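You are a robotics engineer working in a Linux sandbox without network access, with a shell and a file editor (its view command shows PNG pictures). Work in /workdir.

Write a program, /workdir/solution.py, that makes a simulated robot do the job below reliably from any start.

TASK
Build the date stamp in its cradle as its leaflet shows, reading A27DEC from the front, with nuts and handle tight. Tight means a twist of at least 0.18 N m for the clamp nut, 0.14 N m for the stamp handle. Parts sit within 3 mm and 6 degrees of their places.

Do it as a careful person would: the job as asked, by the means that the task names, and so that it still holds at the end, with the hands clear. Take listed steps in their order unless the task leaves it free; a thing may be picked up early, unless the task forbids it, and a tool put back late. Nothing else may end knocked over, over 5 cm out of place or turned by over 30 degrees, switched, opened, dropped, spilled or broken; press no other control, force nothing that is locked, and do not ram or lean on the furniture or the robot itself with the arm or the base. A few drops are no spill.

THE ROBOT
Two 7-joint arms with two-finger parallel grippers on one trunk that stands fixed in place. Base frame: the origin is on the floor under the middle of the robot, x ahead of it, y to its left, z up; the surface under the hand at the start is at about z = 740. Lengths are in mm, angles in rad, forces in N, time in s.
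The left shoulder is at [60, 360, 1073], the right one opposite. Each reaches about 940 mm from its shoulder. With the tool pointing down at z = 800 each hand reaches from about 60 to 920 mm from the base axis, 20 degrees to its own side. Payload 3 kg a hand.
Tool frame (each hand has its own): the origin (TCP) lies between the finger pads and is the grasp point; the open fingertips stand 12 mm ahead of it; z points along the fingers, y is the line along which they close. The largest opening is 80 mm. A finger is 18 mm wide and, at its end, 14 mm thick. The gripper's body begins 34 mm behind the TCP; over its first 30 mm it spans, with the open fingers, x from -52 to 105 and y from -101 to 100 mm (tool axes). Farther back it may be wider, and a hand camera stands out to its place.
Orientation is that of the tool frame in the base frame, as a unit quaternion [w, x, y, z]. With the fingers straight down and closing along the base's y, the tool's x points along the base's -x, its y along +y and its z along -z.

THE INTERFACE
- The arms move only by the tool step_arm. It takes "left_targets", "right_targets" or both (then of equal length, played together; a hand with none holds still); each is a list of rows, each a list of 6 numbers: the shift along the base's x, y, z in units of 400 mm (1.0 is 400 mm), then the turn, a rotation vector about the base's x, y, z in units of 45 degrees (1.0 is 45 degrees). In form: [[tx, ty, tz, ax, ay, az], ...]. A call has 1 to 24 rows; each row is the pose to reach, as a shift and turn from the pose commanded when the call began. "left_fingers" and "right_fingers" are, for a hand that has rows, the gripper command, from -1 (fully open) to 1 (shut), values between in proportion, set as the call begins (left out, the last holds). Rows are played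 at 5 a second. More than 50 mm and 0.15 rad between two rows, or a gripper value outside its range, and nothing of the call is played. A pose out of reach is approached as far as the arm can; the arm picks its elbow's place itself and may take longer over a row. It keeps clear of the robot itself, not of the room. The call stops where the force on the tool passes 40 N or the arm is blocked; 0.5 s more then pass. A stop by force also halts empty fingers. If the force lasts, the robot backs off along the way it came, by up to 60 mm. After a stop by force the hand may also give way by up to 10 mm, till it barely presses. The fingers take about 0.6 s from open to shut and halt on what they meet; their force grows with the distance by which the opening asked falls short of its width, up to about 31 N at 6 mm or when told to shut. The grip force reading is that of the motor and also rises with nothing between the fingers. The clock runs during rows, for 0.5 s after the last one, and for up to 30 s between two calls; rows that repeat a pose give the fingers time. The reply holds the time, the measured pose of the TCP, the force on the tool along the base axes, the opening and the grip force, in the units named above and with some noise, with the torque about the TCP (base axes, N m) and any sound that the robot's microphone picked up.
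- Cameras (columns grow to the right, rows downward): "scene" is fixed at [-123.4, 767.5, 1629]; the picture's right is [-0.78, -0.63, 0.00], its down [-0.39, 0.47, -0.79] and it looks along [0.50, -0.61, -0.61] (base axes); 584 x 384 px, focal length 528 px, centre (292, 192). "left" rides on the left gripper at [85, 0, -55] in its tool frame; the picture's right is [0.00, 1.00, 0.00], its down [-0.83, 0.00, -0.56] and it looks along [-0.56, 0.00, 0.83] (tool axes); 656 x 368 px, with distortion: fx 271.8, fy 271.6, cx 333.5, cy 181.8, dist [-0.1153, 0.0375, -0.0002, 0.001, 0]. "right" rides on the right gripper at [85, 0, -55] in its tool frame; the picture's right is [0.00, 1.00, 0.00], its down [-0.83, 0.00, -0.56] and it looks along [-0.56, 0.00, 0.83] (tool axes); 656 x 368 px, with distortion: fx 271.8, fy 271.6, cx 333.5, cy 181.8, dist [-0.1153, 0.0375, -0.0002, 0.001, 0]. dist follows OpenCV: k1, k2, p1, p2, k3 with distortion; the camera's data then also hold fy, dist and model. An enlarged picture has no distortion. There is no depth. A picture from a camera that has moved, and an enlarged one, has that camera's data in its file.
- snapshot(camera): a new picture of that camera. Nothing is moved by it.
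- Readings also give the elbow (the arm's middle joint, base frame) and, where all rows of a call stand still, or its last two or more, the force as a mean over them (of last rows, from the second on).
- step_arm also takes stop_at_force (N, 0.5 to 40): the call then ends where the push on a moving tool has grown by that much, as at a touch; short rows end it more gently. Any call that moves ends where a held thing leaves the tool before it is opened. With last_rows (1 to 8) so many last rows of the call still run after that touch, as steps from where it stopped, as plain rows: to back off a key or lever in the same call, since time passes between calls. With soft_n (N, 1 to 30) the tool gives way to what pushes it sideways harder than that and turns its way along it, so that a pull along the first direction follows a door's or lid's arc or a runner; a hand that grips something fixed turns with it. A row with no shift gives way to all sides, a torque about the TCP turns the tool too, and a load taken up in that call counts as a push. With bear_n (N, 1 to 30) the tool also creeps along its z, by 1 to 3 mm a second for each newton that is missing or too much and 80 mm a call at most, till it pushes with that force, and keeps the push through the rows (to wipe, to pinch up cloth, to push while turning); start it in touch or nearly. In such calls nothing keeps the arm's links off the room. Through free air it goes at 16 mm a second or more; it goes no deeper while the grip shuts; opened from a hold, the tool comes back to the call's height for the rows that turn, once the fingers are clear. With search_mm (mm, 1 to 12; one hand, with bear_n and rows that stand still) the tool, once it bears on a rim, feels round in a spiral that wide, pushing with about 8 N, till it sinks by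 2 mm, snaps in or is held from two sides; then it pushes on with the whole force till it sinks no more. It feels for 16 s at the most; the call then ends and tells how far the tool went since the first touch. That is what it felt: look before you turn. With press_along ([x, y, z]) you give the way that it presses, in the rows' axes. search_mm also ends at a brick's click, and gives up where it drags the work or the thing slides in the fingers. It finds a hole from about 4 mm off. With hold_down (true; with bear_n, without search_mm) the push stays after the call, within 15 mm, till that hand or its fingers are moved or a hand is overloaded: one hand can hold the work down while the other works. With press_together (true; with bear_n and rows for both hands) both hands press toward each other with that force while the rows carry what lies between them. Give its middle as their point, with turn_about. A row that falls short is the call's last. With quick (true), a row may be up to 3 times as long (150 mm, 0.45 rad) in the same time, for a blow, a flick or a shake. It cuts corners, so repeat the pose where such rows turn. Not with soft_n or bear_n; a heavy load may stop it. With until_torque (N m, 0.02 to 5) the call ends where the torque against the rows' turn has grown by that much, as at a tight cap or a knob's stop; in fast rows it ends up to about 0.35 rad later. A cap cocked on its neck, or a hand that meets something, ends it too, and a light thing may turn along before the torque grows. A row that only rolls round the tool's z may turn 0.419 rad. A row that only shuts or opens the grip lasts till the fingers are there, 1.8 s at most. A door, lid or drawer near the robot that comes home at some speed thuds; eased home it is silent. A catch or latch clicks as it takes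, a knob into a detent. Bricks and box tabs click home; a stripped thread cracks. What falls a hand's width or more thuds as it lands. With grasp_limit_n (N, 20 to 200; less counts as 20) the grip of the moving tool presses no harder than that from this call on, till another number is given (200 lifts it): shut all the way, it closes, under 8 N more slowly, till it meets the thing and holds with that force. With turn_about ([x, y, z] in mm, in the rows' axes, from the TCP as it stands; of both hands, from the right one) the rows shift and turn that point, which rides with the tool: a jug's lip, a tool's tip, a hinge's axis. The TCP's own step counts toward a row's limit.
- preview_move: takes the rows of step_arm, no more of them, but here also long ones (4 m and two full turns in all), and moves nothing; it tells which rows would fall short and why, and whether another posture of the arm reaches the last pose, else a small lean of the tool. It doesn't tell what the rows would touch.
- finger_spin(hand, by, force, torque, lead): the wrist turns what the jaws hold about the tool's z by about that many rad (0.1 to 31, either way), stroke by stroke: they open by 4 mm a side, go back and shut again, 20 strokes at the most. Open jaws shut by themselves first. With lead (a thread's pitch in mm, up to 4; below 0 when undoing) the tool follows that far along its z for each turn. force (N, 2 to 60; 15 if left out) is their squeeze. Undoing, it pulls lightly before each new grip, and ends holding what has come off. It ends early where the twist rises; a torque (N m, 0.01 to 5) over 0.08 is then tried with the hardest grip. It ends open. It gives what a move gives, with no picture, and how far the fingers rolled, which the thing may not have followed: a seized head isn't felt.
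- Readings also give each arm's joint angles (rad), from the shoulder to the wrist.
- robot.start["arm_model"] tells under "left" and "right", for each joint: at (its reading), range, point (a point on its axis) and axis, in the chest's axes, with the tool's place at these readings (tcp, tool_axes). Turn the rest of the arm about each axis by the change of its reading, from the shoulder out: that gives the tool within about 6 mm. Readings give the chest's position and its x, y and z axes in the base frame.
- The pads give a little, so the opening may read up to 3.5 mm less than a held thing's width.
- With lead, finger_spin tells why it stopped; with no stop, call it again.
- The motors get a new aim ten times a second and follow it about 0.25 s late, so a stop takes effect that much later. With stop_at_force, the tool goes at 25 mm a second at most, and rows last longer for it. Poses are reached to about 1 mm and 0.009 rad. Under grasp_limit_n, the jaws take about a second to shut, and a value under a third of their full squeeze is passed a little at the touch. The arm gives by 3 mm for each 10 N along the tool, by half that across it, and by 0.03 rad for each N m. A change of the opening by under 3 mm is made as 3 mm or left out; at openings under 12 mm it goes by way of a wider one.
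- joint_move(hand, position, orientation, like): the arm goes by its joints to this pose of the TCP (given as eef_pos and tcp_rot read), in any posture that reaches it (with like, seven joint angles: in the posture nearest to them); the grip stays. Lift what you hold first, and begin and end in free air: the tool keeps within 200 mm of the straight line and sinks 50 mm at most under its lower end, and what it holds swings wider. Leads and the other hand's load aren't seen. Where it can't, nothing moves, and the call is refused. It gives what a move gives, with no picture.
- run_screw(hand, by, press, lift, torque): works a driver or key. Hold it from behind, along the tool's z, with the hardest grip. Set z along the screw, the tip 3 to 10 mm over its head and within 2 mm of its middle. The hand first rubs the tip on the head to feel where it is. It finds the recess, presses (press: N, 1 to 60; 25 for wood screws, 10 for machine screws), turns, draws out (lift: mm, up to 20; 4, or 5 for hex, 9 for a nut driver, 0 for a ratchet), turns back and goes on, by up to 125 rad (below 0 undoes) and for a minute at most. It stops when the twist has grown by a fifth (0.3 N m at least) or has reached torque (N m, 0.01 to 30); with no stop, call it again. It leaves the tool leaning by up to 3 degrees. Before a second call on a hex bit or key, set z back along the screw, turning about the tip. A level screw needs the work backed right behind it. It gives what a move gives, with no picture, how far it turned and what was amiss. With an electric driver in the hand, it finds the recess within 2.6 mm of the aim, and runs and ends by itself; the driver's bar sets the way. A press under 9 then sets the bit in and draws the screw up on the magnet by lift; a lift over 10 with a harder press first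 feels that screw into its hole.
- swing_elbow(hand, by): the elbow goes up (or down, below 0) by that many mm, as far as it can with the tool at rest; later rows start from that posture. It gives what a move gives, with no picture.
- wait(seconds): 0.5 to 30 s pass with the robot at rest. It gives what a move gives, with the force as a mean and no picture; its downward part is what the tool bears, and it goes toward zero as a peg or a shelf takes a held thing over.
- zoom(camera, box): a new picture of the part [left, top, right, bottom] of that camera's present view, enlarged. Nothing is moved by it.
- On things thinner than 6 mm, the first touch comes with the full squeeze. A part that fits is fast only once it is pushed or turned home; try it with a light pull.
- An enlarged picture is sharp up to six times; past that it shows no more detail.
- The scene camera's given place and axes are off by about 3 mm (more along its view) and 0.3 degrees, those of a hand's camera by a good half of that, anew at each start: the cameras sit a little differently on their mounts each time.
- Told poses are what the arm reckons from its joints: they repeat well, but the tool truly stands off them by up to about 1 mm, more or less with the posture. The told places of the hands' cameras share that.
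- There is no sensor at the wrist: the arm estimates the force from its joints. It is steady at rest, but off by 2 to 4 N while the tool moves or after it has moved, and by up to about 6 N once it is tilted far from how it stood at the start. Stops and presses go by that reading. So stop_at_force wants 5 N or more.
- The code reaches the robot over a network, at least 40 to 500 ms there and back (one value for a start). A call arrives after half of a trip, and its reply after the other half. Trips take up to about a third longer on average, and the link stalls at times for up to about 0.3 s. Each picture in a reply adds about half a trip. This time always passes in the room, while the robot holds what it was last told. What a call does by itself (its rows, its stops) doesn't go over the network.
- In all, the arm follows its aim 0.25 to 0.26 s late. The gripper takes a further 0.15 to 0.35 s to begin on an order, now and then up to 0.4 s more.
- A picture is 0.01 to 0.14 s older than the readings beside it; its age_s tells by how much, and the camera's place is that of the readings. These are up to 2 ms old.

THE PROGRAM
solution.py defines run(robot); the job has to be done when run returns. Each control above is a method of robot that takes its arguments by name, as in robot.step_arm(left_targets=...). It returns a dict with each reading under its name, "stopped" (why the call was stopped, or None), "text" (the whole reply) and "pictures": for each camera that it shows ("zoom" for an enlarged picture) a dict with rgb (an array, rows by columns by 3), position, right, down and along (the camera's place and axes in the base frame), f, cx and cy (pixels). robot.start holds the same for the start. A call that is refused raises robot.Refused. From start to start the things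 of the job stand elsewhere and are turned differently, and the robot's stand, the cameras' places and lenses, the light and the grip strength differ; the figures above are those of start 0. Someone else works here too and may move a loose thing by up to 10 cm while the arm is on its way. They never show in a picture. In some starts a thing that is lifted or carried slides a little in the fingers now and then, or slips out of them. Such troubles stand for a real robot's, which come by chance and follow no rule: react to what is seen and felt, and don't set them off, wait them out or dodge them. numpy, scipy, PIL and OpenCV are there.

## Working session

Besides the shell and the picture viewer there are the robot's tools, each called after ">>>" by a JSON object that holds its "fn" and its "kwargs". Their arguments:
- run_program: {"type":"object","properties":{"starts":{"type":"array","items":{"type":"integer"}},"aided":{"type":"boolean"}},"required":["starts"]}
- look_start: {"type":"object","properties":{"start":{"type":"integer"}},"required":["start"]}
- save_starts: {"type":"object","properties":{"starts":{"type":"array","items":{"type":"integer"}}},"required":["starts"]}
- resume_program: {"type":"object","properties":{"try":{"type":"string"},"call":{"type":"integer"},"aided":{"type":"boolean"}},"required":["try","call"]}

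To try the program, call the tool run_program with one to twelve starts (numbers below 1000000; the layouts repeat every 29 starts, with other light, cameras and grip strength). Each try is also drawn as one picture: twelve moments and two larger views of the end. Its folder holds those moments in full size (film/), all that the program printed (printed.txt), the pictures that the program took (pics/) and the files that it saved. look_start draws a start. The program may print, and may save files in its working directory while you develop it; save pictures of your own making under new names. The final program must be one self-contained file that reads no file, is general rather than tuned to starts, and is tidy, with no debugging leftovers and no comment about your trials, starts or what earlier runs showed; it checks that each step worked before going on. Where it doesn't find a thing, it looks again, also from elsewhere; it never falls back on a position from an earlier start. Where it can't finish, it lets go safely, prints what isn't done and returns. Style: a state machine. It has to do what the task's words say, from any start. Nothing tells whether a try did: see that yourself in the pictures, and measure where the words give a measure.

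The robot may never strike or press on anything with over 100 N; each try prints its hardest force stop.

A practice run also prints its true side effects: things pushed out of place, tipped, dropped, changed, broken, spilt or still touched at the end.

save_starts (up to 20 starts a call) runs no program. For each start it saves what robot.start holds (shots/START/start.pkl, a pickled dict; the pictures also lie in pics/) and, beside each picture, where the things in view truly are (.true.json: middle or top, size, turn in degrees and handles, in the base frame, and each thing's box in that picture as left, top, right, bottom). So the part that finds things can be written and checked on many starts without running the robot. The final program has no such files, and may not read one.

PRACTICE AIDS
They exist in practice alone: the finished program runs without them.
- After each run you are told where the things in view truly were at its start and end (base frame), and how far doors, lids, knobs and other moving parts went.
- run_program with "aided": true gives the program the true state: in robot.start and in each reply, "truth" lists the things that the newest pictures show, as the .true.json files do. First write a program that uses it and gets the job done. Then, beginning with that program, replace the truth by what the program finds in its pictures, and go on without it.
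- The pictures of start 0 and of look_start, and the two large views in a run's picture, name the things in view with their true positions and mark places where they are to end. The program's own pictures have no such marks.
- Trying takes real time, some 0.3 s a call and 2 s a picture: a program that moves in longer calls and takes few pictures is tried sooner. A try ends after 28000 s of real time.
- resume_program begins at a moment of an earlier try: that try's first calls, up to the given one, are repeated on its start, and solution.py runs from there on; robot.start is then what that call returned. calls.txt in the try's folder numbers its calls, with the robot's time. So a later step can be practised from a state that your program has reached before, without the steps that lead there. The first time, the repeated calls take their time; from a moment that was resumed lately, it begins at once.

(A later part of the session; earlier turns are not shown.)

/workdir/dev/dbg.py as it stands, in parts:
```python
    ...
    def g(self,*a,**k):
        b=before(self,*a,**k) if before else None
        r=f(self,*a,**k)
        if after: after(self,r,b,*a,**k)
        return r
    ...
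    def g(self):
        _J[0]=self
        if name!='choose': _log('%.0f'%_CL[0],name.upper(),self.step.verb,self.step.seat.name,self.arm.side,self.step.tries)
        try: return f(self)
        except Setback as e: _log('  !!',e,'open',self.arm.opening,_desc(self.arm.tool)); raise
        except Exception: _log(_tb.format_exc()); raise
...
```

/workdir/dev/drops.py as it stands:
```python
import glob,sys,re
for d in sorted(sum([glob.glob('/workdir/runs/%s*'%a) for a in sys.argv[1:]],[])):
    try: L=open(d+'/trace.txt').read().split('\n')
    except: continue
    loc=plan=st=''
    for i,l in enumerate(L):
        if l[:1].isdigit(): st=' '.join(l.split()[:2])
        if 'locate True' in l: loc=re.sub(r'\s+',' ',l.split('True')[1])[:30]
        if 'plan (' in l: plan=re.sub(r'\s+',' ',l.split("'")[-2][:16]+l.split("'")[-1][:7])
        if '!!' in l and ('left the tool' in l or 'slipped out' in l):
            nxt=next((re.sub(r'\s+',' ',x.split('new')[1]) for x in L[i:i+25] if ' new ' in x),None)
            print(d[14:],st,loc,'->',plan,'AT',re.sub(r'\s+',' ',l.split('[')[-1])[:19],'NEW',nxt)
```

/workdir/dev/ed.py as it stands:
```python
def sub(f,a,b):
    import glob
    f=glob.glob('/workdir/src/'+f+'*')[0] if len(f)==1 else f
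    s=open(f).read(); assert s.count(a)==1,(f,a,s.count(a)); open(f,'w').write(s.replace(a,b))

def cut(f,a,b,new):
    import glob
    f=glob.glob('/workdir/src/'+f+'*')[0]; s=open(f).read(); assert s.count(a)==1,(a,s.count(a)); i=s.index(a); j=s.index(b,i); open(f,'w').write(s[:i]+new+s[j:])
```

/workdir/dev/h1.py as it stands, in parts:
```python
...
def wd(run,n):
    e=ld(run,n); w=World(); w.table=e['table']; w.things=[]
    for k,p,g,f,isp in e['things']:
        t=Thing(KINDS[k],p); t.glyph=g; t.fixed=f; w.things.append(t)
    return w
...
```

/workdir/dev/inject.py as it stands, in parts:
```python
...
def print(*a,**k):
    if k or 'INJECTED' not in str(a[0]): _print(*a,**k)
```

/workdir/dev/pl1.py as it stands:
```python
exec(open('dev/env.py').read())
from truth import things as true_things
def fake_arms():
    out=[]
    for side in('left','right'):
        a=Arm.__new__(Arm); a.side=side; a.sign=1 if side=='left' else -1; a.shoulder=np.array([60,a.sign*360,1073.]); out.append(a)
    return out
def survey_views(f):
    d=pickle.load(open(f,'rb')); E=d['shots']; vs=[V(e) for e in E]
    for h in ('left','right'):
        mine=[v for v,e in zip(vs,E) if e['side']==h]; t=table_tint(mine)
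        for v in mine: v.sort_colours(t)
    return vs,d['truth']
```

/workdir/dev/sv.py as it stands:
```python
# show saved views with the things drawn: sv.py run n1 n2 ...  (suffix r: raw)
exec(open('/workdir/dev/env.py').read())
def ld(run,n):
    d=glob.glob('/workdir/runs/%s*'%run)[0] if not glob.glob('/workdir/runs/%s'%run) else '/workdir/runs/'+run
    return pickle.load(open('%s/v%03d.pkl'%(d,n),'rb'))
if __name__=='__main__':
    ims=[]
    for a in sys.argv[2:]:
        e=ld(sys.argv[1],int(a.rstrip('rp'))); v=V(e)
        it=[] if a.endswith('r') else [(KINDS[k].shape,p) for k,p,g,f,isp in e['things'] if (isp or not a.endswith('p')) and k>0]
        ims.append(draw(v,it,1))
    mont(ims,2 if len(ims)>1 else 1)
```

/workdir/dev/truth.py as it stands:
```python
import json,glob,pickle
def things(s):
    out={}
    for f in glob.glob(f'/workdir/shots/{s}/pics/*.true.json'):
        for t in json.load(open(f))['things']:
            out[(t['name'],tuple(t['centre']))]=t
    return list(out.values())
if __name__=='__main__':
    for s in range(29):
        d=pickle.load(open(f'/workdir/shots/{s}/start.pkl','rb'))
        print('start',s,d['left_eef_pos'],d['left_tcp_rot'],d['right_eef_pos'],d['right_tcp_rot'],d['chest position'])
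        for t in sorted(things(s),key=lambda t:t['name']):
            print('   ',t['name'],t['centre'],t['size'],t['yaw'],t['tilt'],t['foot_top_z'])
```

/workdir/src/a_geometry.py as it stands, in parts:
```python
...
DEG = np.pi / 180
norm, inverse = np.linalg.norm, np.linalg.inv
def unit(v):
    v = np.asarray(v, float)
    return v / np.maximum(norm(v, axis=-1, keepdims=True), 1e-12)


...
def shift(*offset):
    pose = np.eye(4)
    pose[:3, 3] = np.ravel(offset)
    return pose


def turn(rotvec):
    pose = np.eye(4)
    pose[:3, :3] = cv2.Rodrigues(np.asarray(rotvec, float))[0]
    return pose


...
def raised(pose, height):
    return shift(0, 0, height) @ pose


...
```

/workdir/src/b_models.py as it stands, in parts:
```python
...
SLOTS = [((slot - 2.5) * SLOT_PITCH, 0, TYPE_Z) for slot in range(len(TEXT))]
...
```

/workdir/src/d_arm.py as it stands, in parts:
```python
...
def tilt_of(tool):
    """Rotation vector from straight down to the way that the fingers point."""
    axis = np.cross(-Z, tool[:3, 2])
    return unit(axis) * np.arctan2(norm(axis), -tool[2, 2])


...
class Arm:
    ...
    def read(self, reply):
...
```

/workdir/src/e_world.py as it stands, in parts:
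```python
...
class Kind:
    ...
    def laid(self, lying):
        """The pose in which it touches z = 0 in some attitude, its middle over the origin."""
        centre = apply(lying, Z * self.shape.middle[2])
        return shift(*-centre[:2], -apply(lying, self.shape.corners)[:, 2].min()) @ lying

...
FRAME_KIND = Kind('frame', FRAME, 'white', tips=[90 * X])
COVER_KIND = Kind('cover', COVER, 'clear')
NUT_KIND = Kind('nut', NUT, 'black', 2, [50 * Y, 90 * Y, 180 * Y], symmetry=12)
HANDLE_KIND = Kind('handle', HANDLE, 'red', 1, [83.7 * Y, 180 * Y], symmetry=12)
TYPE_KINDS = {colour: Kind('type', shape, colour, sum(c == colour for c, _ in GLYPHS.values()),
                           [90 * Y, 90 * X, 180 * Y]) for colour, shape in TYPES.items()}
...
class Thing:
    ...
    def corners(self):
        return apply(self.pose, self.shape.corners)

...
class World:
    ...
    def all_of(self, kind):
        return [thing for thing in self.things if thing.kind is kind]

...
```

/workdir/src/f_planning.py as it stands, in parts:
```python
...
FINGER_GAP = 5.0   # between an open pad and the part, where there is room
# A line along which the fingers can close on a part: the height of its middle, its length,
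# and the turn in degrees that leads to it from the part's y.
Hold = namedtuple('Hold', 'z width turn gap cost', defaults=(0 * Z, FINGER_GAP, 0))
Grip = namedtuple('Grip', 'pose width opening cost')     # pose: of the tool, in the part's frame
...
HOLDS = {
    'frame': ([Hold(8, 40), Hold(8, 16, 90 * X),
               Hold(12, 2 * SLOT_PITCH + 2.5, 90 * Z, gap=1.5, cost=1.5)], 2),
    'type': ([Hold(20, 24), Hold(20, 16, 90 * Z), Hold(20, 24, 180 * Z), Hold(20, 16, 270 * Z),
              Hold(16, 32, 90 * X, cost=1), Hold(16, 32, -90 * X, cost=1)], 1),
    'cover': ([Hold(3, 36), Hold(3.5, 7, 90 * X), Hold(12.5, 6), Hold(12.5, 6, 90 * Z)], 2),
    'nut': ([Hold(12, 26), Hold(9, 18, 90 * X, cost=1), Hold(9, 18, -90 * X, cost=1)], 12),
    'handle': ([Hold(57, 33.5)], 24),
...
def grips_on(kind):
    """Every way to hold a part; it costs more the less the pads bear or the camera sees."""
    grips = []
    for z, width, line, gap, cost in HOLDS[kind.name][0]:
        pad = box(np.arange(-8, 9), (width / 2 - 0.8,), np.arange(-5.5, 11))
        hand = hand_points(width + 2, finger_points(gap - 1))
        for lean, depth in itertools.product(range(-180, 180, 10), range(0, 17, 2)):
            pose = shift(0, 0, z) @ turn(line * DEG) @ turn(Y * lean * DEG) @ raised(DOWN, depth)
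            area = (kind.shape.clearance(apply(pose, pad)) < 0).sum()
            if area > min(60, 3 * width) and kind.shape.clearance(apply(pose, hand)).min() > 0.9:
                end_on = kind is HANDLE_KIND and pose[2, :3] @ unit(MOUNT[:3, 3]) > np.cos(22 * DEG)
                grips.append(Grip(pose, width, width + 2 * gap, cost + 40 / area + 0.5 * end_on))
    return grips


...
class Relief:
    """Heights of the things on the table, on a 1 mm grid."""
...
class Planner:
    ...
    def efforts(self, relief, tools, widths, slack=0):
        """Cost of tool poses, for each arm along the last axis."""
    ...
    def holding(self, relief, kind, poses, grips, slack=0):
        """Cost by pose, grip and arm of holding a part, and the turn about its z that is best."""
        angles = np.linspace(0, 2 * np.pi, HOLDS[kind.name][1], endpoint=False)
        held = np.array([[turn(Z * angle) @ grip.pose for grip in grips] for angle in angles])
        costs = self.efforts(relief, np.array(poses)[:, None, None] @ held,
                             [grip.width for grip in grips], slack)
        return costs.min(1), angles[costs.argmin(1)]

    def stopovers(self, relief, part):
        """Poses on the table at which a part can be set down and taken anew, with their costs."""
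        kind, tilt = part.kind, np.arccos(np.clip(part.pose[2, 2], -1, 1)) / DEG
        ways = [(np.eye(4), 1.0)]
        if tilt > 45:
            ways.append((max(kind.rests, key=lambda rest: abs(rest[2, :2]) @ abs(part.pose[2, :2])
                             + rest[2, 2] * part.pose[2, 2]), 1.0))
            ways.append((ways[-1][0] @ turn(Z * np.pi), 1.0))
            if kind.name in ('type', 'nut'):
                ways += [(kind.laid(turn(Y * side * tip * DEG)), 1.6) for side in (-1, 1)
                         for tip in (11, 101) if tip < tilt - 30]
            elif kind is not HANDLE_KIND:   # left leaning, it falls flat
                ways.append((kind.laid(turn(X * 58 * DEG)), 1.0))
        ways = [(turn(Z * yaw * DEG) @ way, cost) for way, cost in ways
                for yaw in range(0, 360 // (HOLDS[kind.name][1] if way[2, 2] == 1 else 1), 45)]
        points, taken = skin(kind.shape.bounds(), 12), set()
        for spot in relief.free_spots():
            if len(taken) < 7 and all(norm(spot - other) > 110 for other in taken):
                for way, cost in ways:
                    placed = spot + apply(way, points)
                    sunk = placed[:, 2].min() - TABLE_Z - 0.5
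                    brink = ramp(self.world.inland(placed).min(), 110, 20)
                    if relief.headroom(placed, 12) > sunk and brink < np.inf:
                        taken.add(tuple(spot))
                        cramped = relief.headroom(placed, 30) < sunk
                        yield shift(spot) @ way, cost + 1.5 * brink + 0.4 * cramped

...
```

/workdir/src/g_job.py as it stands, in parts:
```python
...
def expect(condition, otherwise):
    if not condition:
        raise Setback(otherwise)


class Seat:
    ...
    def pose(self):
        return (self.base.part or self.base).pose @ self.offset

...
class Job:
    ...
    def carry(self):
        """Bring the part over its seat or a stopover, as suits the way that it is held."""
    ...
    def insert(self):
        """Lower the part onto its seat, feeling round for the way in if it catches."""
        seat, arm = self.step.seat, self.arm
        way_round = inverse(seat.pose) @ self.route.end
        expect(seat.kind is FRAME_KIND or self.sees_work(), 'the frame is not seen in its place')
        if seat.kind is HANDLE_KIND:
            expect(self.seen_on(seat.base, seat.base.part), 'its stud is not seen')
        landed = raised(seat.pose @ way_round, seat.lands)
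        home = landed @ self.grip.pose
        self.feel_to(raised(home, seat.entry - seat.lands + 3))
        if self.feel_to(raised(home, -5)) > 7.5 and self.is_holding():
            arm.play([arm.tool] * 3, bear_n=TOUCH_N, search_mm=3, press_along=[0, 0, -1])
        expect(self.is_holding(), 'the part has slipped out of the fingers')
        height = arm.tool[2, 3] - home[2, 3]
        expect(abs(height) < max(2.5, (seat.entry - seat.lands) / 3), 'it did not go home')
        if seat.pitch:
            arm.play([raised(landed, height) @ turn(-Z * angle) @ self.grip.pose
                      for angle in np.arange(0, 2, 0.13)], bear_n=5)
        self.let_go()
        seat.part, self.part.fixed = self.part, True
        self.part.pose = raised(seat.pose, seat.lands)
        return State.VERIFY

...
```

>>> {"fn": "run_program", "kwargs": {"starts": [12,52,63,67,68,69,73,76]}}

```text
start 12: the program ran to its end; ended at 1976 s after 871 calls; force stops 0; side effects: none; picture: runs/036_start12/film.png
truly, at the start (base frame, mm): type frame middle [479.0, -228.0, 762.0], turned -121.0 degrees; letter a type middle [726.0, 250.0, 756.0], turned -80.0 degrees; figure two type middle [481.0, 44.0, 756.0], turned -49.0 degrees; figure seven type middle [710.0, 9.0, 756.0], turned -162.0 degrees; letter d type middle [536.0, 87.0, 756.0], turned 47.0 degrees; letter e type middle [694.0, 331.0, 756.0], turned 173.0 degrees; letter c type middle [582.0, 226.0, 756.0], turned 112.0 degrees; clear cover middle [484.0, -76.0, 748.0], turned -171.0 degrees; clamp nut middle [626.0, -201.0, 749.0], turned -78.0 degrees; clamp nut middle [698.0, -264.0, 749.0], turned -112.0 degrees; stamp handle middle [595.0, -394.0, 776.0], turned -114.0 degrees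; figure four type middle [520.0, 220.0, 762.0], turned -90.0 degrees; figure three type middle [520.0, 260.0, 762.0], turned -90.0 degrees; figure holder middle [520.0, 240.0, 749.0], turned -90.0 degrees; letter b type middle [640.0, 280.0, 762.0], turned -90.0 degrees; letter holder middle [640.0, 240.0, 749.0], turned -90.0 degrees
truly, at the end (base frame, mm): type frame middle [635.0, -25.0, 782.0], turned -90.0 degrees; letter a type middle [635.0, 24.0, 772.0], turned -90.0 degrees; figure two type middle [635.0, 4.0, 772.0], turned -90.0 degrees; figure seven type middle [635.0, -15.0, 772.0], turned -89.0 degrees; letter d type middle [635.0, -34.0, 772.0], turned -90.0 degrees; letter e type middle [635.0, -54.0, 772.0], turned -89.0 degrees; letter c type middle [635.0, -74.0, 772.0], turned -90.0 degrees; clear cover middle [635.0, -24.0, 796.0], turned 90.0 degrees; clamp nut middle [635.0, -98.0, 805.0], turned 27.0 degrees; clamp nut middle [635.0, 48.0, 805.0], turned -127.0 degrees; stamp handle middle [635.0, -24.0, 833.0], turned -99.0 degrees; figure three type middle [520.0, 260.0, 762.0], turned -90.0 degrees; figure four type middle [520.0, 220.0, 762.0], turned -90.0 degrees; figure holder middle [520.0, 240.0, 749.0], turned -90.0 degrees; cover rest middle [600.0, -295.0, 746.0], turned -90.0 degrees; letter b type middle [640.0, 280.0, 762.0], turned -90.0 degrees
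The stamp is built.

start 52: the program ran to its end; ended at 2994 s after 1188 calls; force stops 1, the hardest at 40 N; side effects: none; picture: runs/036_start52/film.png
truly, at the start (base frame, mm): type frame middle [537.0, -330.0, 762.0], turned 91.0 degrees; letter a type middle [761.0, 348.0, 756.0], turned -98.0 degrees; figure two type middle [495.0, -53.0, 756.0], turned -107.0 degrees; figure seven type middle [756.0, -98.0, 756.0], turned -99.0 degrees; letter d type middle [818.0, 40.0, 756.0], turned -69.0 degrees; letter e type middle [488.0, 136.0, 756.0], turned -111.0 degrees; letter c type middle [616.0, 331.0, 756.0], turned 40.0 degrees; clear cover middle [550.0, -202.0, 748.0], turned 177.0 degrees; clamp nut middle [822.0, -175.0, 749.0], turned -147.0 degrees; clamp nut middle [728.0, -323.0, 749.0], turned 18.0 degrees; stamp handle middle [797.0, -295.0, 776.0], turned -64.0 degrees; letter b type middle [690.0, 230.0, 762.0], turned -90.0 degrees; letter holder middle [690.0, 190.0, 749.0], turned -90.0 degrees; figure four type middle [570.0, 170.0, 762.0], turned -90.0 degrees; figure three type middle [570.0, 210.0, 762.0], turned -90.0 degrees; figure holder middle [570.0, 190.0, 749.0], turned -90.0 degrees
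truly, at the end (base frame, mm): 
fit the left clamp nut: the nut cannot be taken as it lies
fit the left clamp nut: the nut cannot be taken as it lies
Not done: fit the left clamp nut, run down the left clamp nut, tighten the left clamp nut, fit the stamp handle, run down the stamp handle, tighten the stamp handle.

start 63: the program ran to its end; ended at 1475 s after 894 calls; force stops 0; side effects: stamp type c on the floor; picture: runs/036_start63/film.png
truly, at the start (base frame, mm): type frame middle [633.0, -79.0, 762.0], turned 65.0 degrees; letter a type middle [845.0, 136.0, 756.0], turned 155.0 degrees; figure two type middle [636.0, 81.0, 756.0], turned -128.0 degrees; figure seven type middle [660.0, 153.0, 756.0], turned 32.0 degrees; letter d type middle [799.0, 202.0, 756.0], turned 51.0 degrees; letter e type middle [807.0, 263.0, 756.0], turned -94.0 degrees; letter c type middle [819.0, 324.0, 756.0], turned 163.0 degrees; clear cover middle [538.0, -247.0, 751.0], turned 173.0 degrees; clamp nut middle [787.0, -204.0, 749.0], turned -174.0 degrees; clamp nut middle [717.0, -215.0, 749.0], turned 20.0 degrees; stamp handle middle [724.0, -303.0, 776.0], turned -91.0 degrees; cover rest middle [605.0, -258.0, 746.0], turned -113.0 degrees; figure four type middle [620.0, 270.0, 762.0], turned -90.0 degrees; figure three type middle [620.0, 310.0, 762.0], turned -90.0 degrees; figure holder middle [620.0, 290.0, 749.0], turned -90.0 degrees; letter b type middle [740.0, 330.0, 762.0], turned -90.0 degrees
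truly, at the end (base frame, mm): type frame middle [735.0, 25.0, 782.0], turned 90.0 degrees; letter a type middle [735.0, 74.0, 772.0], turned -90.0 degrees; figure two type middle [736.0, 55.0, 772.0], turned -90.0 degrees; figure seven type middle [736.0, 35.0, 772.0], turned -90.0 degrees; letter d type middle [736.0, 16.0, 772.0], turned -90.0 degrees; letter e type middle [735.0, -4.0, 772.0], turned -90.0 degrees; letter c type middle [208.0, -156.0, 8.0], turned -91.0 degrees; clear cover middle [538.0, -247.0, 751.0], turned 173.0 degrees; clamp nut middle [787.0, -204.0, 749.0], turned -174.0 degrees; clamp nut middle [717.0, -215.0, 749.0], turned 20.0 degrees; stamp handle middle [724.0, -303.0, 776.0], turned -91.0 degrees; figure three type middle [620.0, 310.0, 762.0], turned -90.0 degrees; figure four type middle [620.0, 270.0, 762.0], turned -90.0 degrees; figure holder middle [620.0, 290.0, 749.0], turned -90.0 degrees; cover rest middle [605.0, -258.0, 746.0], turned -113.0 degrees
fit the type frame: it did not go home
Not done: fit the type C, fit the clear cover, fit the right clamp nut, run down the right clamp nut, fit the left clamp nut, run down the left clamp nut, tighten the left clamp nut, fit the stamp handle, run down the stamp handle, tighten the stamp handle.

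start 67: the program ran to its end; ended at 1587 s after 696 calls; force stops 0; side effects: none; picture: runs/036_start67/film.png
truly, at the start (base frame, mm): type frame middle [456.0, -366.0, 762.0], turned -77.0 degrees; letter a type middle [472.0, 349.0, 756.0], turned -125.0 degrees; figure two type middle [654.0, 52.0, 756.0], turned 84.0 degrees; figure seven type middle [698.0, 270.0, 756.0], turned -23.0 degrees; letter d type middle [447.0, 138.0, 756.0], turned 13.0 degrees; letter e type middle [727.0, 40.0, 756.0], turned 180.0 degrees; letter c type middle [716.0, 93.0, 756.0], turned -7.0 degrees; clear cover middle [490.0, -151.0, 748.0], turned -109.0 degrees; clamp nut middle [709.0, -229.0, 749.0], turned -153.0 degrees; clamp nut middle [720.0, -294.0, 749.0], turned -86.0 degrees; stamp handle middle [823.0, -392.0, 755.0], turned -67.0 degrees; figure four type middle [520.0, 170.0, 762.0], turned -90.0 degrees; figure three type middle [520.0, 210.0, 762.0], turned -90.0 degrees; figure holder middle [520.0, 190.0, 749.0], turned -90.0 degrees; letter b type middle [640.0, 230.0, 762.0], turned -90.0 degrees; letter holder middle [640.0, 190.0, 749.0], turned -90.0 degrees
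truly, at the end (base frame, mm): type frame middle [635.0, -75.0, 782.0], turned -90.0 degrees; letter a type middle [635.0, -26.0, 772.0], turned -90.0 degrees; figure two type middle [635.0, -46.0, 772.0], turned -90.0 degrees; figure seven type middle [635.0, -65.0, 772.0], turned -90.0 degrees; letter d type middle [635.0, -84.0, 772.0], turned -90.0 degrees; letter e type middle [635.0, -104.0, 772.0], turned -90.0 degrees; letter c type middle [635.0, -124.0, 772.0], turned -90.0 degrees; clear cover middle [636.0, -74.0, 796.0], turned -90.0 degrees; clamp nut middle [635.0, -148.0, 805.0], turned -130.0 degrees; clamp nut middle [635.0, -2.0, 805.0], turned -39.0 degrees; stamp handle middle [636.0, -74.0, 832.0], turned -139.0 degrees; figure three type middle [520.0, 210.0, 762.0], turned -90.0 degrees; figure four type middle [520.0, 170.0, 762.0], turned -90.0 degrees; figure holder middle [520.0, 190.0, 749.0], turned -90.0 degrees; cover rest middle [600.0, -345.0, 746.0], turned -90.0 degrees; spray bottle middle [200.0, 660.0, 885.0], turned 90.0 degrees
truly, parts that move: spray bottle trigger turns from 0 (shut) to 20 (open) degrees: -0 at the start, -0 to -0 on the way, -0 at the end
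The stamp is built.

start 68: the program ran to its end; ended at 1918 s after 916 calls; force stops 0; side effects: none; picture: runs/036_start68/film.png
truly, at the start (base frame, mm): type frame middle [500.0, -299.0, 762.0], turned 96.0 degrees; letter a type middle [761.0, 97.0, 756.0], turned 102.0 degrees; figure two type middle [576.0, 107.0, 756.0], turned 16.0 degrees; figure seven type middle [765.0, 185.0, 756.0], turned -42.0 degrees; letter d type middle [511.0, 326.0, 756.0], turned 43.0 degrees; letter e type middle [428.0, -236.0, 756.0], turned 113.0 degrees; letter c type middle [497.0, 63.0, 756.0], turned -61.0 degrees; clear cover middle [600.0, -102.0, 760.0], turned -122.0 degrees; clamp nut middle [745.0, -176.0, 749.0], turned -94.0 degrees; clamp nut middle [690.0, -316.0, 749.0], turned -78.0 degrees; stamp handle middle [739.0, -507.0, 755.0], turned -38.0 degrees; figure four type middle [520.0, 170.0, 762.0], turned -90.0 degrees; figure three type middle [520.0, 210.0, 762.0], turned -90.0 degrees; figure holder middle [520.0, 190.0, 749.0], turned -90.0 degrees; letter b type middle [640.0, 230.0, 762.0], turned -90.0 degrees; letter holder middle [640.0, 190.0, 749.0], turned -90.0 degrees
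truly, at the end (base frame, mm): type frame middle [635.0, -75.0, 782.0], turned 90.0 degrees; letter a type middle [635.0, -26.0, 772.0], turned -90.0 degrees; figure two type middle [635.0, -46.0, 772.0], turned -90.0 degrees; figure seven type middle [635.0, -66.0, 772.0], turned -90.0 degrees; letter d type middle [635.0, -85.0, 772.0], turned -90.0 degrees; letter e type middle [635.0, -104.0, 772.0], turned -90.0 degrees; letter c type middle [636.0, -124.0, 772.0], turned -90.0 degrees; clear cover middle [635.0, -75.0, 796.0], turned 90.0 degrees; clamp nut middle [635.0, -148.0, 805.0], turned -96.0 degrees; clamp nut middle [635.0, -2.0, 805.0], turned 49.0 degrees; stamp handle middle [635.0, -75.0, 832.0], turned -18.0 degrees; spray bottle trigger middle [200.0, 623.0, 975.0], turned to -0.0 degrees (shut 0.0, open 20.0); figure three type middle [520.0, 210.0, 762.0], turned -90.0 degrees; figure four type middle [520.0, 170.0, 762.0], turned -90.0 degrees; cover rest middle [600.0, -345.0, 746.0], turned -90.0 degrees; figure holder middle [520.0, 190.0, 749.0], turned -90.0 degrees
truly, parts that move: spray bottle trigger turns from 0 (shut) to 20 (open) degrees: -0 at the start, -0 to -0 on the way, -0 at the end
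fit the type E: the type is not as it was last seen
The stamp is built.

start 69: the program ran to its end; ended at 2032 s after 985 calls; force stops 0; side effects: none; picture: runs/036_start69/film.png
truly, at the start (base frame, mm): type frame middle [575.0, -463.0, 762.0], turned -153.0 degrees; letter a type middle [575.0, 70.0, 756.0], turned -75.0 degrees; figure two type middle [758.0, 347.0, 756.0], turned 18.0 degrees; figure seven type middle [793.0, 57.0, 756.0], turned 43.0 degrees; letter d type middle [606.0, 24.0, 756.0], turned 75.0 degrees; letter e type middle [493.0, 268.0, 756.0], turned -109.0 degrees; letter c type middle [572.0, -56.0, 756.0], turned -130.0 degrees; clear cover middle [522.0, -221.0, 752.0], turned 168.0 degrees; clamp nut middle [668.0, -240.0, 749.0], turned -10.0 degrees; clamp nut middle [797.0, -380.0, 749.0], turned -105.0 degrees; stamp handle middle [873.0, -339.0, 755.0], turned 126.0 degrees; figure four type middle [570.0, 220.0, 762.0], turned -90.0 degrees; letter b type middle [690.0, 280.0, 762.0], turned -90.0 degrees; letter holder middle [690.0, 240.0, 749.0], turned -90.0 degrees; figure three type middle [570.0, 260.0, 762.0], turned -90.0 degrees; figure holder middle [570.0, 240.0, 749.0], turned -90.0 degrees
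truly, at the end (base frame, mm): type frame middle [685.0, -25.0, 782.0], turned -90.0 degrees; letter a type middle [685.0, 23.0, 772.0], turned -90.0 degrees; figure two type middle [685.0, 4.0, 772.0], turned -90.0 degrees; figure seven type middle [685.0, -16.0, 772.0], turned -90.0 degrees; letter d type middle [685.0, -35.0, 772.0], turned -90.0 degrees; letter e type middle [685.0, -55.0, 772.0], turned -90.0 degrees; letter c type middle [685.0, -74.0, 772.0], turned -90.0 degrees; clear cover middle [685.0, -26.0, 796.0], turned -90.0 degrees; clamp nut middle [685.0, -98.0, 805.0], turned 89.0 degrees; clamp nut middle [685.0, 48.0, 805.0], turned -58.0 degrees; stamp handle middle [685.0, -26.0, 832.0], turned 175.0 degrees; figure three type middle [570.0, 260.0, 762.0], turned -90.0 degrees; figure four type middle [570.0, 220.0, 762.0], turned -90.0 degrees; figure holder middle [570.0, 240.0, 749.0], turned -90.0 degrees; cover rest middle [565.0, -229.0, 746.0], turned -107.0 degrees
The stamp is built.

start 73: the program ran to its end; ended at 1487 s after 762 calls; force stops 0; side effects: none; picture: runs/036_start73/film.png
truly, at the start (base frame, mm): type frame middle [786.0, -466.0, 762.0], turned 102.0 degrees; letter a type middle [499.0, 325.0, 756.0], turned 77.0 degrees; figure two type middle [581.0, 314.0, 756.0], turned 39.0 degrees; figure seven type middle [466.0, 103.0, 756.0], turned 3.0 degrees; letter d type middle [681.0, 349.0, 756.0], turned -37.0 degrees; letter e type middle [455.0, 220.0, 756.0], turned -36.0 degrees; letter c type middle [737.0, -59.0, 756.0], turned 130.0 degrees; clear cover middle [497.0, -270.0, 748.0], turned 85.0 degrees; clamp nut middle [769.0, -133.0, 749.0], turned -80.0 degrees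; clamp nut middle [733.0, -270.0, 749.0], turned -71.0 degrees; stamp handle middle [638.0, -476.0, 755.0], turned 5.0 degrees; letter b type middle [640.0, 230.0, 762.0], turned -90.0 degrees; letter holder middle [640.0, 190.0, 749.0], turned -90.0 degrees; figure four type middle [520.0, 170.0, 762.0], turned -90.0 degrees; figure three type middle [520.0, 210.0, 762.0], turned -90.0 degrees; figure holder middle [520.0, 190.0, 749.0], turned -90.0 degrees
truly, at the end (base frame, mm): type frame middle [635.0, -75.0, 782.0], turned 90.0 degrees; letter a type middle [635.0, -26.0, 772.0], turned -90.0 degrees; figure two type middle [635.0, -46.0, 772.0], turned -89.0 degrees; figure seven type middle [635.0, -65.0, 772.0], turned -89.0 degrees; letter d type middle [635.0, -85.0, 772.0], turned -89.0 degrees; letter e type middle [635.0, -104.0, 772.0], turned -90.0 degrees; letter c type middle [635.0, -124.0, 772.0], turned -90.0 degrees; clear cover middle [635.0, -75.0, 796.0], turned 90.0 degrees; clamp nut middle [635.0, -148.0, 805.0], turned -44.0 degrees; clamp nut middle [635.0, -2.0, 805.0], turned 77.0 degrees; stamp handle middle [635.0, -75.0, 832.0], turned 13.0 degrees; figure three type middle [520.0, 210.0, 762.0], turned -90.0 degrees; figure four type middle [520.0, 170.0, 762.0], turned -90.0 degrees; cover rest middle [600.0, -345.0, 746.0], turned -90.0 degrees; figure holder middle [520.0, 190.0, 749.0], turned -90.0 degrees; letter b type middle [640.0, 230.0, 762.0], turned -90.0 degrees
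truly, parts that move: spray bottle trigger turns from 0 (shut) to 20 (open) degrees: -0 at the start, -0 to -0 on the way, -0 at the end
fit the left clamp nut: the nut is not as it was last seen
The stamp is built.

start 76: the program ran to its end; ended at 2059 s after 968 calls; force stops 0; side effects: none; picture: runs/036_start76/film.png
truly, at the start (base frame, mm): type frame middle [513.0, -241.0, 762.0], turned -9.0 degrees; letter a type middle [697.0, 192.0, 756.0], turned 76.0 degrees; figure two type middle [699.0, 141.0, 756.0], turned -159.0 degrees; figure seven type middle [444.0, 54.0, 748.0], turned -112.0 degrees; letter d type middle [596.0, 313.0, 756.0], turned -161.0 degrees; letter e type middle [411.0, 146.0, 756.0], turned 50.0 degrees; letter c type middle [454.0, 284.0, 756.0], turned 137.0 degrees; clear cover middle [500.0, -81.0, 748.0], turned -138.0 degrees; clamp nut middle [759.0, -189.0, 749.0], turned -51.0 degrees; clamp nut middle [722.0, -305.0, 749.0], turned -82.0 degrees; stamp handle middle [800.0, -383.0, 755.0], turned 136.0 degrees; letter b type middle [640.0, 230.0, 762.0], turned -90.0 degrees; letter holder middle [640.0, 190.0, 749.0], turned -90.0 degrees; figure three type middle [506.0, 129.0, 762.0], turned -89.0 degrees; figure four type middle [506.0, 89.0, 762.0], turned -89.0 degrees; figure holder middle [506.0, 109.0, 749.0], turned -89.0 degrees
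truly, at the end (base frame, mm): type frame middle [635.0, -75.0, 782.0], turned 90.0 degrees; letter a type middle [635.0, -26.0, 772.0], turned -90.0 degrees; figure two type middle [635.0, -45.0, 772.0], turned -90.0 degrees; figure seven type middle [635.0, -65.0, 772.0], turned -90.0 degrees; letter d type middle [635.0, -84.0, 772.0], turned -89.0 degrees; letter e type middle [635.0, -104.0, 772.0], turned -90.0 degrees; letter c type middle [636.0, -123.0, 772.0], turned -90.0 degrees; clear cover middle [635.0, -75.0, 796.0], turned -90.0 degrees; clamp nut middle [635.0, -148.0, 805.0], turned 9.0 degrees; clamp nut middle [635.0, -2.0, 805.0], turned 35.0 degrees; stamp handle middle [635.0, -75.0, 832.0], turned -114.0 degrees; cover rest middle [600.0, -345.0, 746.0], turned -90.0 degrees; spray bottle middle [200.0, 660.0, 885.0], turned 90.0 degrees; figure three type middle [506.0, 129.0, 762.0], turned -89.0 degrees; letter b type middle [640.0, 230.0, 762.0], turned -90.0 degrees
truly, parts that move: spray bottle trigger turns from 0 (shut) to 20 (open) degrees: -0 at the start, -0 to -0 on the way, -0 at the end
fit the type 7: the type is not as it was last seen
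The stamp is built.
```

```bash
cd /workdir; for d in runs/036*; do echo $d $(grep -c INJECTED $d/trace.txt) $(grep -c DRAG $d/trace.txt); done; sed -n '/INSPECT fit left clamp nut/,$p' runs/036_start52/trace.txt | grep -v "ELBOW\|feel \[\|RECOVER" | cut -c1-150 | head -70
```

```text
runs/036_start12 4 0
runs/036_start52 3 29
runs/036_start63 3 0
runs/036_start67 1 0
runs/036_start68 3 0
runs/036_start69 4 0
runs/036_start73 2 0
runs/036_start76 3 0
882 INSPECT fit left clamp nut right 0.5
    v119 locate True nut None [ 728.1 -323.2  740.7    3.3    0. ] 0.73
    plan ('right', 26, 'lean', np.float64(10.0), '[-1.04  0.   17.91]', 'tilts', [10, 10], '[ 576. -468.  740.  120.    0.]', False) 1s
894 PICK fit left clamp nut right 0.5
    v120 nut [-0.28 -0.09  0.06  0.    0.    0.09] 0.82
    shut 25.2 31.9
    v121 held nut [-0.1  -0.06  0.01 -0.01  0.19  0.  ] 0.74
908 CARRY fit left clamp nut right 0.5
    plan ('right', 26, 'lean', np.float64(10.2), '[-1.14  0.06 17.9 ]', 'tilts', [10, 10], '[564.   0. 740.   0.   0.]', False) 1s
    shut 0.0 24.2
  !! INJECTED: the held thing left the tool open 0.0 [ 644.2 -161.6  860.8 -178.1  169.9]
920 SEARCH fit left clamp nut right 2.0
    v124 new nut None [596.1  84.3 736.   -0.1   2.9] 0.73
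946 INSPECT fit left clamp nut left 2.5
    v128 locate True nut None [ 596.4   84.7  758.8 -157.8  179.9] 0.71
    plan None 16s
    plan None 33s
  !! the nut cannot be taken as it lies open 79.6 [593.3  78.6 841.8  60.1 179.7]
996 INSPECT fit left clamp nut left 4.0
    v132 locate True nut None [ 596.7   84.8  758.5 -156.5  179.8] 0.64
    plan None 16s
    plan None 32s
1016 DRAG fit left clamp nut right 4.0
1071 INSPECT fit left clamp nut left 4.5
    v136 locate True nut None [597.6  42.2 758.5 174.9 179.6] 0.73
    plan None 15s
    plan None 31s
1096 DRAG fit left clamp nut right 4.5
1151 INSPECT fit left clamp nut left 5.0
    v140 locate True nut None [555.2  41.8 759.3 173.8 179.8] 0.73
    plan None 15s
    plan None 31s
1159 DRAG fit left clamp nut left 5.0
1200 INSPECT fit left clamp nut left 5.5
    v144 locate True nut None [573.4   2.5 758.1 173.4 179.8] 0.74
    plan None 16s
    plan None 33s
1226 DRAG fit left clamp nut right 5.5
1269 INSPECT fit left clamp nut right 6.0
    v148 locate True nut None [ 590.2  -33.3  758.8 -158.8  179.8] 0.66
    plan None 16s
    plan None 33s
1278 DRAG fit left clamp nut right 6.0
1333 INSPECT fit left clamp nut left 6.5
    v152 locate True nut None [ 550.1  -16.7  759.  -156.4  179.8] 0.73
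    plan None 16s
    plan None 33s
1343 DRAG fit left clamp nut left 6.5
1387 INSPECT fit left clamp nut left 7.0
    v156 locate True nut None [ 586.2   -3.5  759.  -157.3  179.9] 0.76
    plan None 15s
    plan None 32s
1400 DRAG fit left clamp nut left 7.0
1454 INSPECT fit left clamp nut right 7.5
    v160 locate True nut None [ 559.6   26.6  758.3 -157.3  179.8] 0.73
    plan None 15s
    plan None 31s
1470 DRAG fit left clamp nut right 7.5
1522 INSPECT fit left clamp nut left 8.0
    v164 locate True nut None [ 588.9   -2.6  758.6 -157.1  179.9] 0.82
    plan None 14s
    plan None 29s
1541 DRAG fit left clamp nut right 8.0
1584 INSPECT fit left clamp nut right 8.5
    v168 locate True nut None [590.6 -42.3 758.4 174.4 179.7] 0.73
    plan None 16s
    plan None 32s
1596 DRAG fit left clamp nut right 8.5
1651 INSPECT fit left clamp nut left 9.0
    v172 locate True nut None [562.9 -72.9 758.3 174.1 179.7] 0.76
```

```bash
cd /workdir && grep -B3 -A1 "INJECTED" runs/036_start63/trace.txt | tail -6 | cut -c1-160;  grep -B8 -A12 "did not go home" runs/036_start63/trace.txt | cut -c1-150; python3 dev/drops.py 036 2>&1 | tail -32 | cut -c1-140
```

```text
--
    plan ('right', 24, 'lean', np.float64(0.3), '[ 0.02 -0.13 34.02]', 'tilts', [0, 0], '[735.6 -23.6 756.8 -89.9   0.1]', True) 0s
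      R heard: thud, thud open 31.3
    shut 0.0 17.8
  !! INJECTED: the held thing left the tool open 0.0 [ 680.   -71.6  865.9 -134.7  179.7]
963 RECOVER fit type C right 2.0
    v23 held frame [ 0.03  0.02  0.89  0.   -0.37 -0.03] 0.7
152 CARRY fit type frame left 1.0
    plan ('left', 40, 'lean', np.float64(0.4), '[ 0.03 -0.02 14.89]', 'tilts', [0, 0], '[735.4  24.8 760.7 -90.    0. ]', True) 0s
    v24 held frame [ 0.   -0.   -0.02 -0.   -0.    0.  ] 0.73
157 INSERT fit type frame left 1.0
    feel [ 0.31 -0.01  0.59  0.12 -0.16 -0.28]
    feel [-0.79 -0.81  8.09  0.12  0.   -0.11]
      R the left tool went since the first touch: [-0.5, 0.7, -4.4] open 40.0
  !! it did not go home open 40.0 [734.   25.  770.3  89.4 179.7]
180 RECOVER fit type frame left 2.0
182 CARRY fit type frame left 2.0
    plan ('left', 40, 'lean', np.float64(0.4), '[ 0.03 -0.02 14.87]', 'tilts', [1, 0], '[735.4  24.8 760.7 -90.    0. ]', True) 0s
    v25 held frame [-1.2  -0.04 -4.54 -0.19  0.59 -0.4 ] 0.7
184 CARRY fit type frame left 2.5
    plan ('left', 40, 'lean', np.float64(0.3), '[-1.15  0.01 10.33]', 'tilts', [0, 0], '[735.4  24.8 760.7 -90.    0. ]', True) 0s
    v26 held frame [ 0. -0. -0.  0.  0.  0.] 0.71
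188 INSERT fit type frame left 2.5
    feel [-0.22  0.01  0.14 -0.02 -0.27 -0.44]
    feel [-0.52 -0.29 11.74  0.06 -0.19  0.04]
      R the left tool went since the first touch: [-0.8, -0.2, -7.4] | stopped in row 3 (left hand): it sank and bears again, or is held from two side
200 VERIFY fit type frame left 2.5
036_start12 283 CARRY  type 2 [481. 43.5 740.6 -48.4 -> [635.3 4.4 756, True) AT 635.6 4.2 849.2 -89 NEW  type 2 [635. 2.5 763.2 -89.8 8.5] 
036_start12 700 CARRY  cover None [484.3 -76. 740.9  -> [635.6 -25.5 788, True) AT 534.4 -58.5 844.5 1 NEW  cover None [532.3 -60.5 757. 145
036_start12 821 CARRY  nut None [ 626.5 -200.7 740.9 -> [636. -98.3 796, True) AT  636. -98.6 850.9 - NEW  nut None [635.6 -98.4 803.5 13.4 
036_start12 1635 CARRY  handle None [ 595.1 -393.7 74 -> [636.5 -25.4 796, True) AT  615.3 -209.4 900.1 NEW  handle None [ 615.7 -208.7 740.
036_start52 261 CARRY  type 7 [756.8 -98.3 740.1 -98 -> [686. -65.1 756, True) AT 685.7 -65.3 849. -8 NEW  type 7 [684.2 -65.3 757.5 -88.7 3
036_start52 647 CARRY  nut None [ 822.3 -175.2 740.4 -> [ 686.1 -147.9 , True) AT  685.6 -148.1 850.6 NEW  nut None [ 685.5 -147.8 804.4 12.
036_start52 908 CARRY  nut None [ 728.1 -323.2 740.7 -> [564. 0. 740. , False AT  644.2 -161.6 860.8 NEW  nut None [596.1 84.3 736. -0.1 2.9
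036_start63 332 CARRY  type 7 [659.7 152.6 739.7 32. -> [734.8 34.3 756, True) AT 709.8 73.4 865.5 13 NEW  type None [ 603.1 24.1 748.5 -129
036_start63 658 CARRY  type E [806.4 262.2 739.6 -94 -> [734.5 -4.7 755, True) AT 770.3 127.6 864.9 8 NEW  type None [724.3 161.4 748.2 -77.
036_start63 956 CARRY  type C [ 623.4 -120.4 740.3 - -> [735.6 -23.6 756, True) AT  680. -71.6 865.9 - NEW None
036_start67 1158 CARRY  handle None [ 837.5 -425.1 75 -> [ 696. -264. 74, False AT  754.2 -319.7 873.2 NEW  handle None [ 702.4 -144.1 751.4
036_start68 120 CARRY  cover None [ 599.8 -103.8 754 -> [756. 276. 740. , False AT  756. 276.7 822.9 - NEW  cover None [755.4 277. 742.8 51.
036_start68 482 CARRY  type E [ 428.4 -236. 739.8 11 -> [ 635.4 -104.4 , True) AT  531.3 -170. 863.5  NEW  type E [ 544.8 -200.8 754.1 -158.
036_start68 893 CARRY  nut None [ 745.1 -176. 740.5  -> [ 635.6 -149.2 , True) AT  635.7 -149.2 854.4 NEW  nut None [ 635.4 -148.7 804.7 3.6
036_start69 311 CARRY  type 7 [803.8 132.8 740.3 44. -> [685.6 -14.2 756, True) AT 685.2 -15. 849.7 89 NEW  type 7 [685.5 -14.1 756.7 -90.6 
036_start69 690 CARRY  cover None [ 522.3 -221.3 745 -> [685.8 -24.7 788, True) AT 686.1 -24.6 842.8 - NEW  cover None [ 995.8 -265.7 744.1 
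036_start69 1103 CARRY  nut None [ 797.3 -380.4 740.3 -> [684.7 48. 796, True) AT  759.5 -237.4 859.9 NEW  nut None [ 759.1 -238.4 741.6 1.2
036_start69 1636 CARRY  handle None [ 851.6 -309.3 75 -> [ 672. -192.2 , False AT  777.6 -301.8 832.6 NEW  handle None [ 751.3 -219.5 752.5 
036_start73 277 CARRY  type D [682. 349.2 739.8 -37. -> [634.8 -84.2 756, True) AT 649.9 60.7 865.3 10 NEW  type D [649.8 61.4 740.4 -71.4 1
036_start73 1126 CARRY  handle None [ 675.1 -473.9 75 -> [ 696. -228.2 , False AT  657.1 -381.8 828.5 NEW  handle None [ 703.8 -335.3 752. -
036_start76 256 CARRY  type 7 [ 456.8 64.8 747.4 -13 -> [744. 72. 740. , False AT 743.7 82.5 843.8 90 NEW  type None [717.7 73.7 752.9 -89.6
036_start76 1080 CARRY  nut None [ 721.3 -305.1 741.  -> [ 635.2 -2.1 , True) AT  635.3 -2.1 858.2 - NEW  nut None [805.3 -19.5 740.2 13.2 2
036_start76 1654 CARRY  handle None [ 773.9 -357.6 75 -> [ 708. -228.2 , False AT  708.2 -283.9 851.1 NEW  handle None [ 704.6 -211.7 751.5 
```

```bash
cd /workdir && cat > dev/t52.py <<'E'
import sys; sys.argv=sys.argv[:1]
exec(open('dev/h1.py').read()); exec(open('dev/pl1.py').read())
w=wd('036_start52',141); P=Planner(w,fake_arms()); F=w.all_of(FRAME_KIND)[0]
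n=[t for t in w.all_of(NUT_KIND) if not t.fixed][0]; R=Relief(w,n); G=grips_on(NUT_KIND)
lean=np.array([np.arctan2(g.pose[0,2],-g.pose[2,2])/DEG for g in G]).round(); wd26=np.array([g.width==26 for g in G])
for tip in (0,11,25,50,70,90,101,112,180):
    c=P.holding(R,NUT_KIND,[shift(540,-200,740)@turn(Z*y*DEG)@NUT_KIND.laid(turn(Y*tip*DEG)) for y in range(0,360,45)],G)[0].min((0,2))
    print(tip,sorted(set(lean[(c<np.inf)&wd26].astype(int).tolist())))
E
python3 dev/t52.py
```

```text
0 [-50, -40, -30, -20, -10, 0, 10, 20, 30]
11 [-60, -50, -40, -30, -20, -10, 0, 10, 20, 30, 40]
25 [-70, -60, -50, -40, -30, -20, -10, 0, 10, 20, 30, 40, 50, 60]
50 [-100, -90, -80, -70, -60, -50, -40, -30, -20, 0, 10, 20, 30, 40, 50, 60, 70, 80]
70 [-120, -110, -100, -90, -80, -70, -60, -50, -40, 20, 30, 40, 50, 60, 70, 80, 90, 100]
90 [-140, -130, -120, -110, -100, -90, -80, -70, -60, 40, 50, 60, 70, 80, 90, 100, 110, 120]
101 [-150, -140, -130, -120, -110, -100, -90, -80, -70, 50, 60, 70, 80, 90, 100, 110, 120, 130]
112 [-160, -150, -140, -130, -120, -110, -100, -90, -80, 60, 70, 80, 90, 100, 110, 120, 130, 140]
180 [-170, -160, 160, 170, 180]
```

```bash
cd /workdir && python3 - <<'E'
exec(open('dev/ed.py').read())
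sub('g',"expect(abs(height) < max(2.5,","expect(-6 < height < max(2.5,")
sub('f',"""# and the turn in degrees that leads to it from the part's y.
Hold = namedtuple('Hold', 'z width turn gap cost', defaults=(0 * Z, FINGER_GAP, 0))""","""# the turn that leads to it from the part's y, and the span of the hand's leans about it (degrees).
Hold = namedtuple('Hold', 'z width turn span gap cost', defaults=(0 * Z, 360, FINGER_GAP, 0))""")
sub('f',"Hold(9, 18, 90 * X, cost=1), Hold(9, 18, -90 * X, cost=1)","Hold(9, 18, 90 * X, 30, cost=1), Hold(9, 18, -90 * X, 30, cost=1)")
sub('f',"for z, width, line, gap, cost in","for z, width, line, span, gap, cost in")
sub('f',"range(-180, 180, 10)","range(0, span, 10)")
sub('f','''        costs = self.efforts(relief, np.array(poses)[:, None, None] @ held,
                             [grip.width for grip in grips], slack)
''','''        widths = [grip.width for grip in grips]
        costs = np.array([self.efforts(relief, pose @ held, widths, slack) for pose in poses])
''')
cut('f',"            ways.append((max(kind.rests","            if kind.name in ('type', 'nut')","""            ways += [(rest @ turn(Z * angle * DEG), 1.0) for rest in kind.rests[1:]
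                     if rest[2, 2] > -0.5 or tilt > 135
                     for angle in range(0, 360 // HOLDS[kind.name][1], 180)]
""")
sub('f',"for tip in (11, 101)","for tip in (11, 112)")
E
cat > dev/t52.py <<'E'
import sys,resource; sys.argv=sys.argv[:1]
exec(open('dev/h1.py').read()); exec(open('dev/pl1.py').read())
w=wd('036_start52',141); P=Planner(w,fake_arms()); F=w.all_of(FRAME_KIND)[0]
w.things=[t for t in w.things if t.kind is not NUT_KIND and t.kind is not COVER_KIND and t.glyph!='C']
for kind,goal in ((NUT_KIND,shift(73,0,36)),(HANDLE_KIND,shift(0,0,36)),(TYPE_KINDS['blue'],shift(SLOTS[5]))):
  for rest in kind.rests[1:]:
    for yaw in (20,140,260):
        n=Thing(kind,shift(540,-150,740)@turn(Z*yaw*DEG)@rest); w.things.append(n); out=[]; t0=time.time()
        for i in range(6):
            tl=np.arccos(np.clip(n.pose[2,2],-1,1))/DEG; r=P.carry(n,F.pose@goal)
            if not r: out.append('NONE'); break
            te=np.arccos(np.clip(r.end[2,2],-1,1))/DEG; out.append('%d>%d(%d:%d,%d)'%(tl+.5,te+.5,r.grip.width,*[norm(tilt_of(p@r.grip.pose))/DEG for p in(r.start,r.end)]))
            if r.final: break
            n.pose=r.end
            if abs(te-112)<2 or abs(te-11)<2:
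                ax=unit(np.cross(r.end[:3,2],Z)); c=n.centre; n.pose=shift(c)@turn(ax*(22 if te>90 else 11)*DEG)@shift(-c)@r.end; n.pose=raised(n.pose,740-n.corners[:,2].min())
        w.things.remove(n); print(kind.name,*out,'%.0fs'%(time.time()-t0),flush=True)
print(resource.getrusage(0).ru_maxrss/1e3)
E
python3 dev/t52.py
```

```text
nut 50>0(26:39,10) 0>0(26:0,0) 6s
nut 50>0(26:49,0) 5s
nut 50>0(26:10,39) 0>0(26:0,0) 5s
nut 90>50(26:29,10) 50>0(26:49,0) 5s
nut 90>50(26:10,29) 50>0(26:49,0) 5s
nut 90>50(26:0,39) 50>0(26:49,0) 5s
nut 180>112(26:20,47) 90>50(26:29,10) 50>0(26:49,0) 13s
nut 180>112(26:20,47) 90>50(26:29,10) 50>0(26:49,0) 12s
nut 180>112(26:20,47) 90>50(26:29,10) 50>0(26:49,0) 13s
handle 84>0(33:33,50) 0>0(33:0,0) 2s
handle 84>0(33:36,50) 0>0(33:0,0) 2s
handle 84>0(33:36,50) 0>0(33:0,0) 2s
handle NONE 5s
handle NONE 5s
handle NONE 5s
type 90>11(24:39,39) 0>0(24:0,0) 6s
type 90>0(24:49,40) 0>0(24:0,0) 5s
type 90>11(24:30,48) 0>0(24:0,0) 5s
type 90>0(16:49,40) 0>0(24:0,0) 5s
type 90>90(16:0,0) 90>0(16:49,40) 0>0(24:0,0) 11s
type 90>0(16:30,59) 0>0(24:0,0) 6s
type 180>112(24:39,28) 90>0(24:49,40) 0>0(24:0,0) 13s
type 180>112(24:40,28) 90>11(24:39,39) 0>0(24:0,0) 13s
type 180>112(24:40,28) 90>11(24:39,39) 0>0(24:0,0) 13s
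284.552
```

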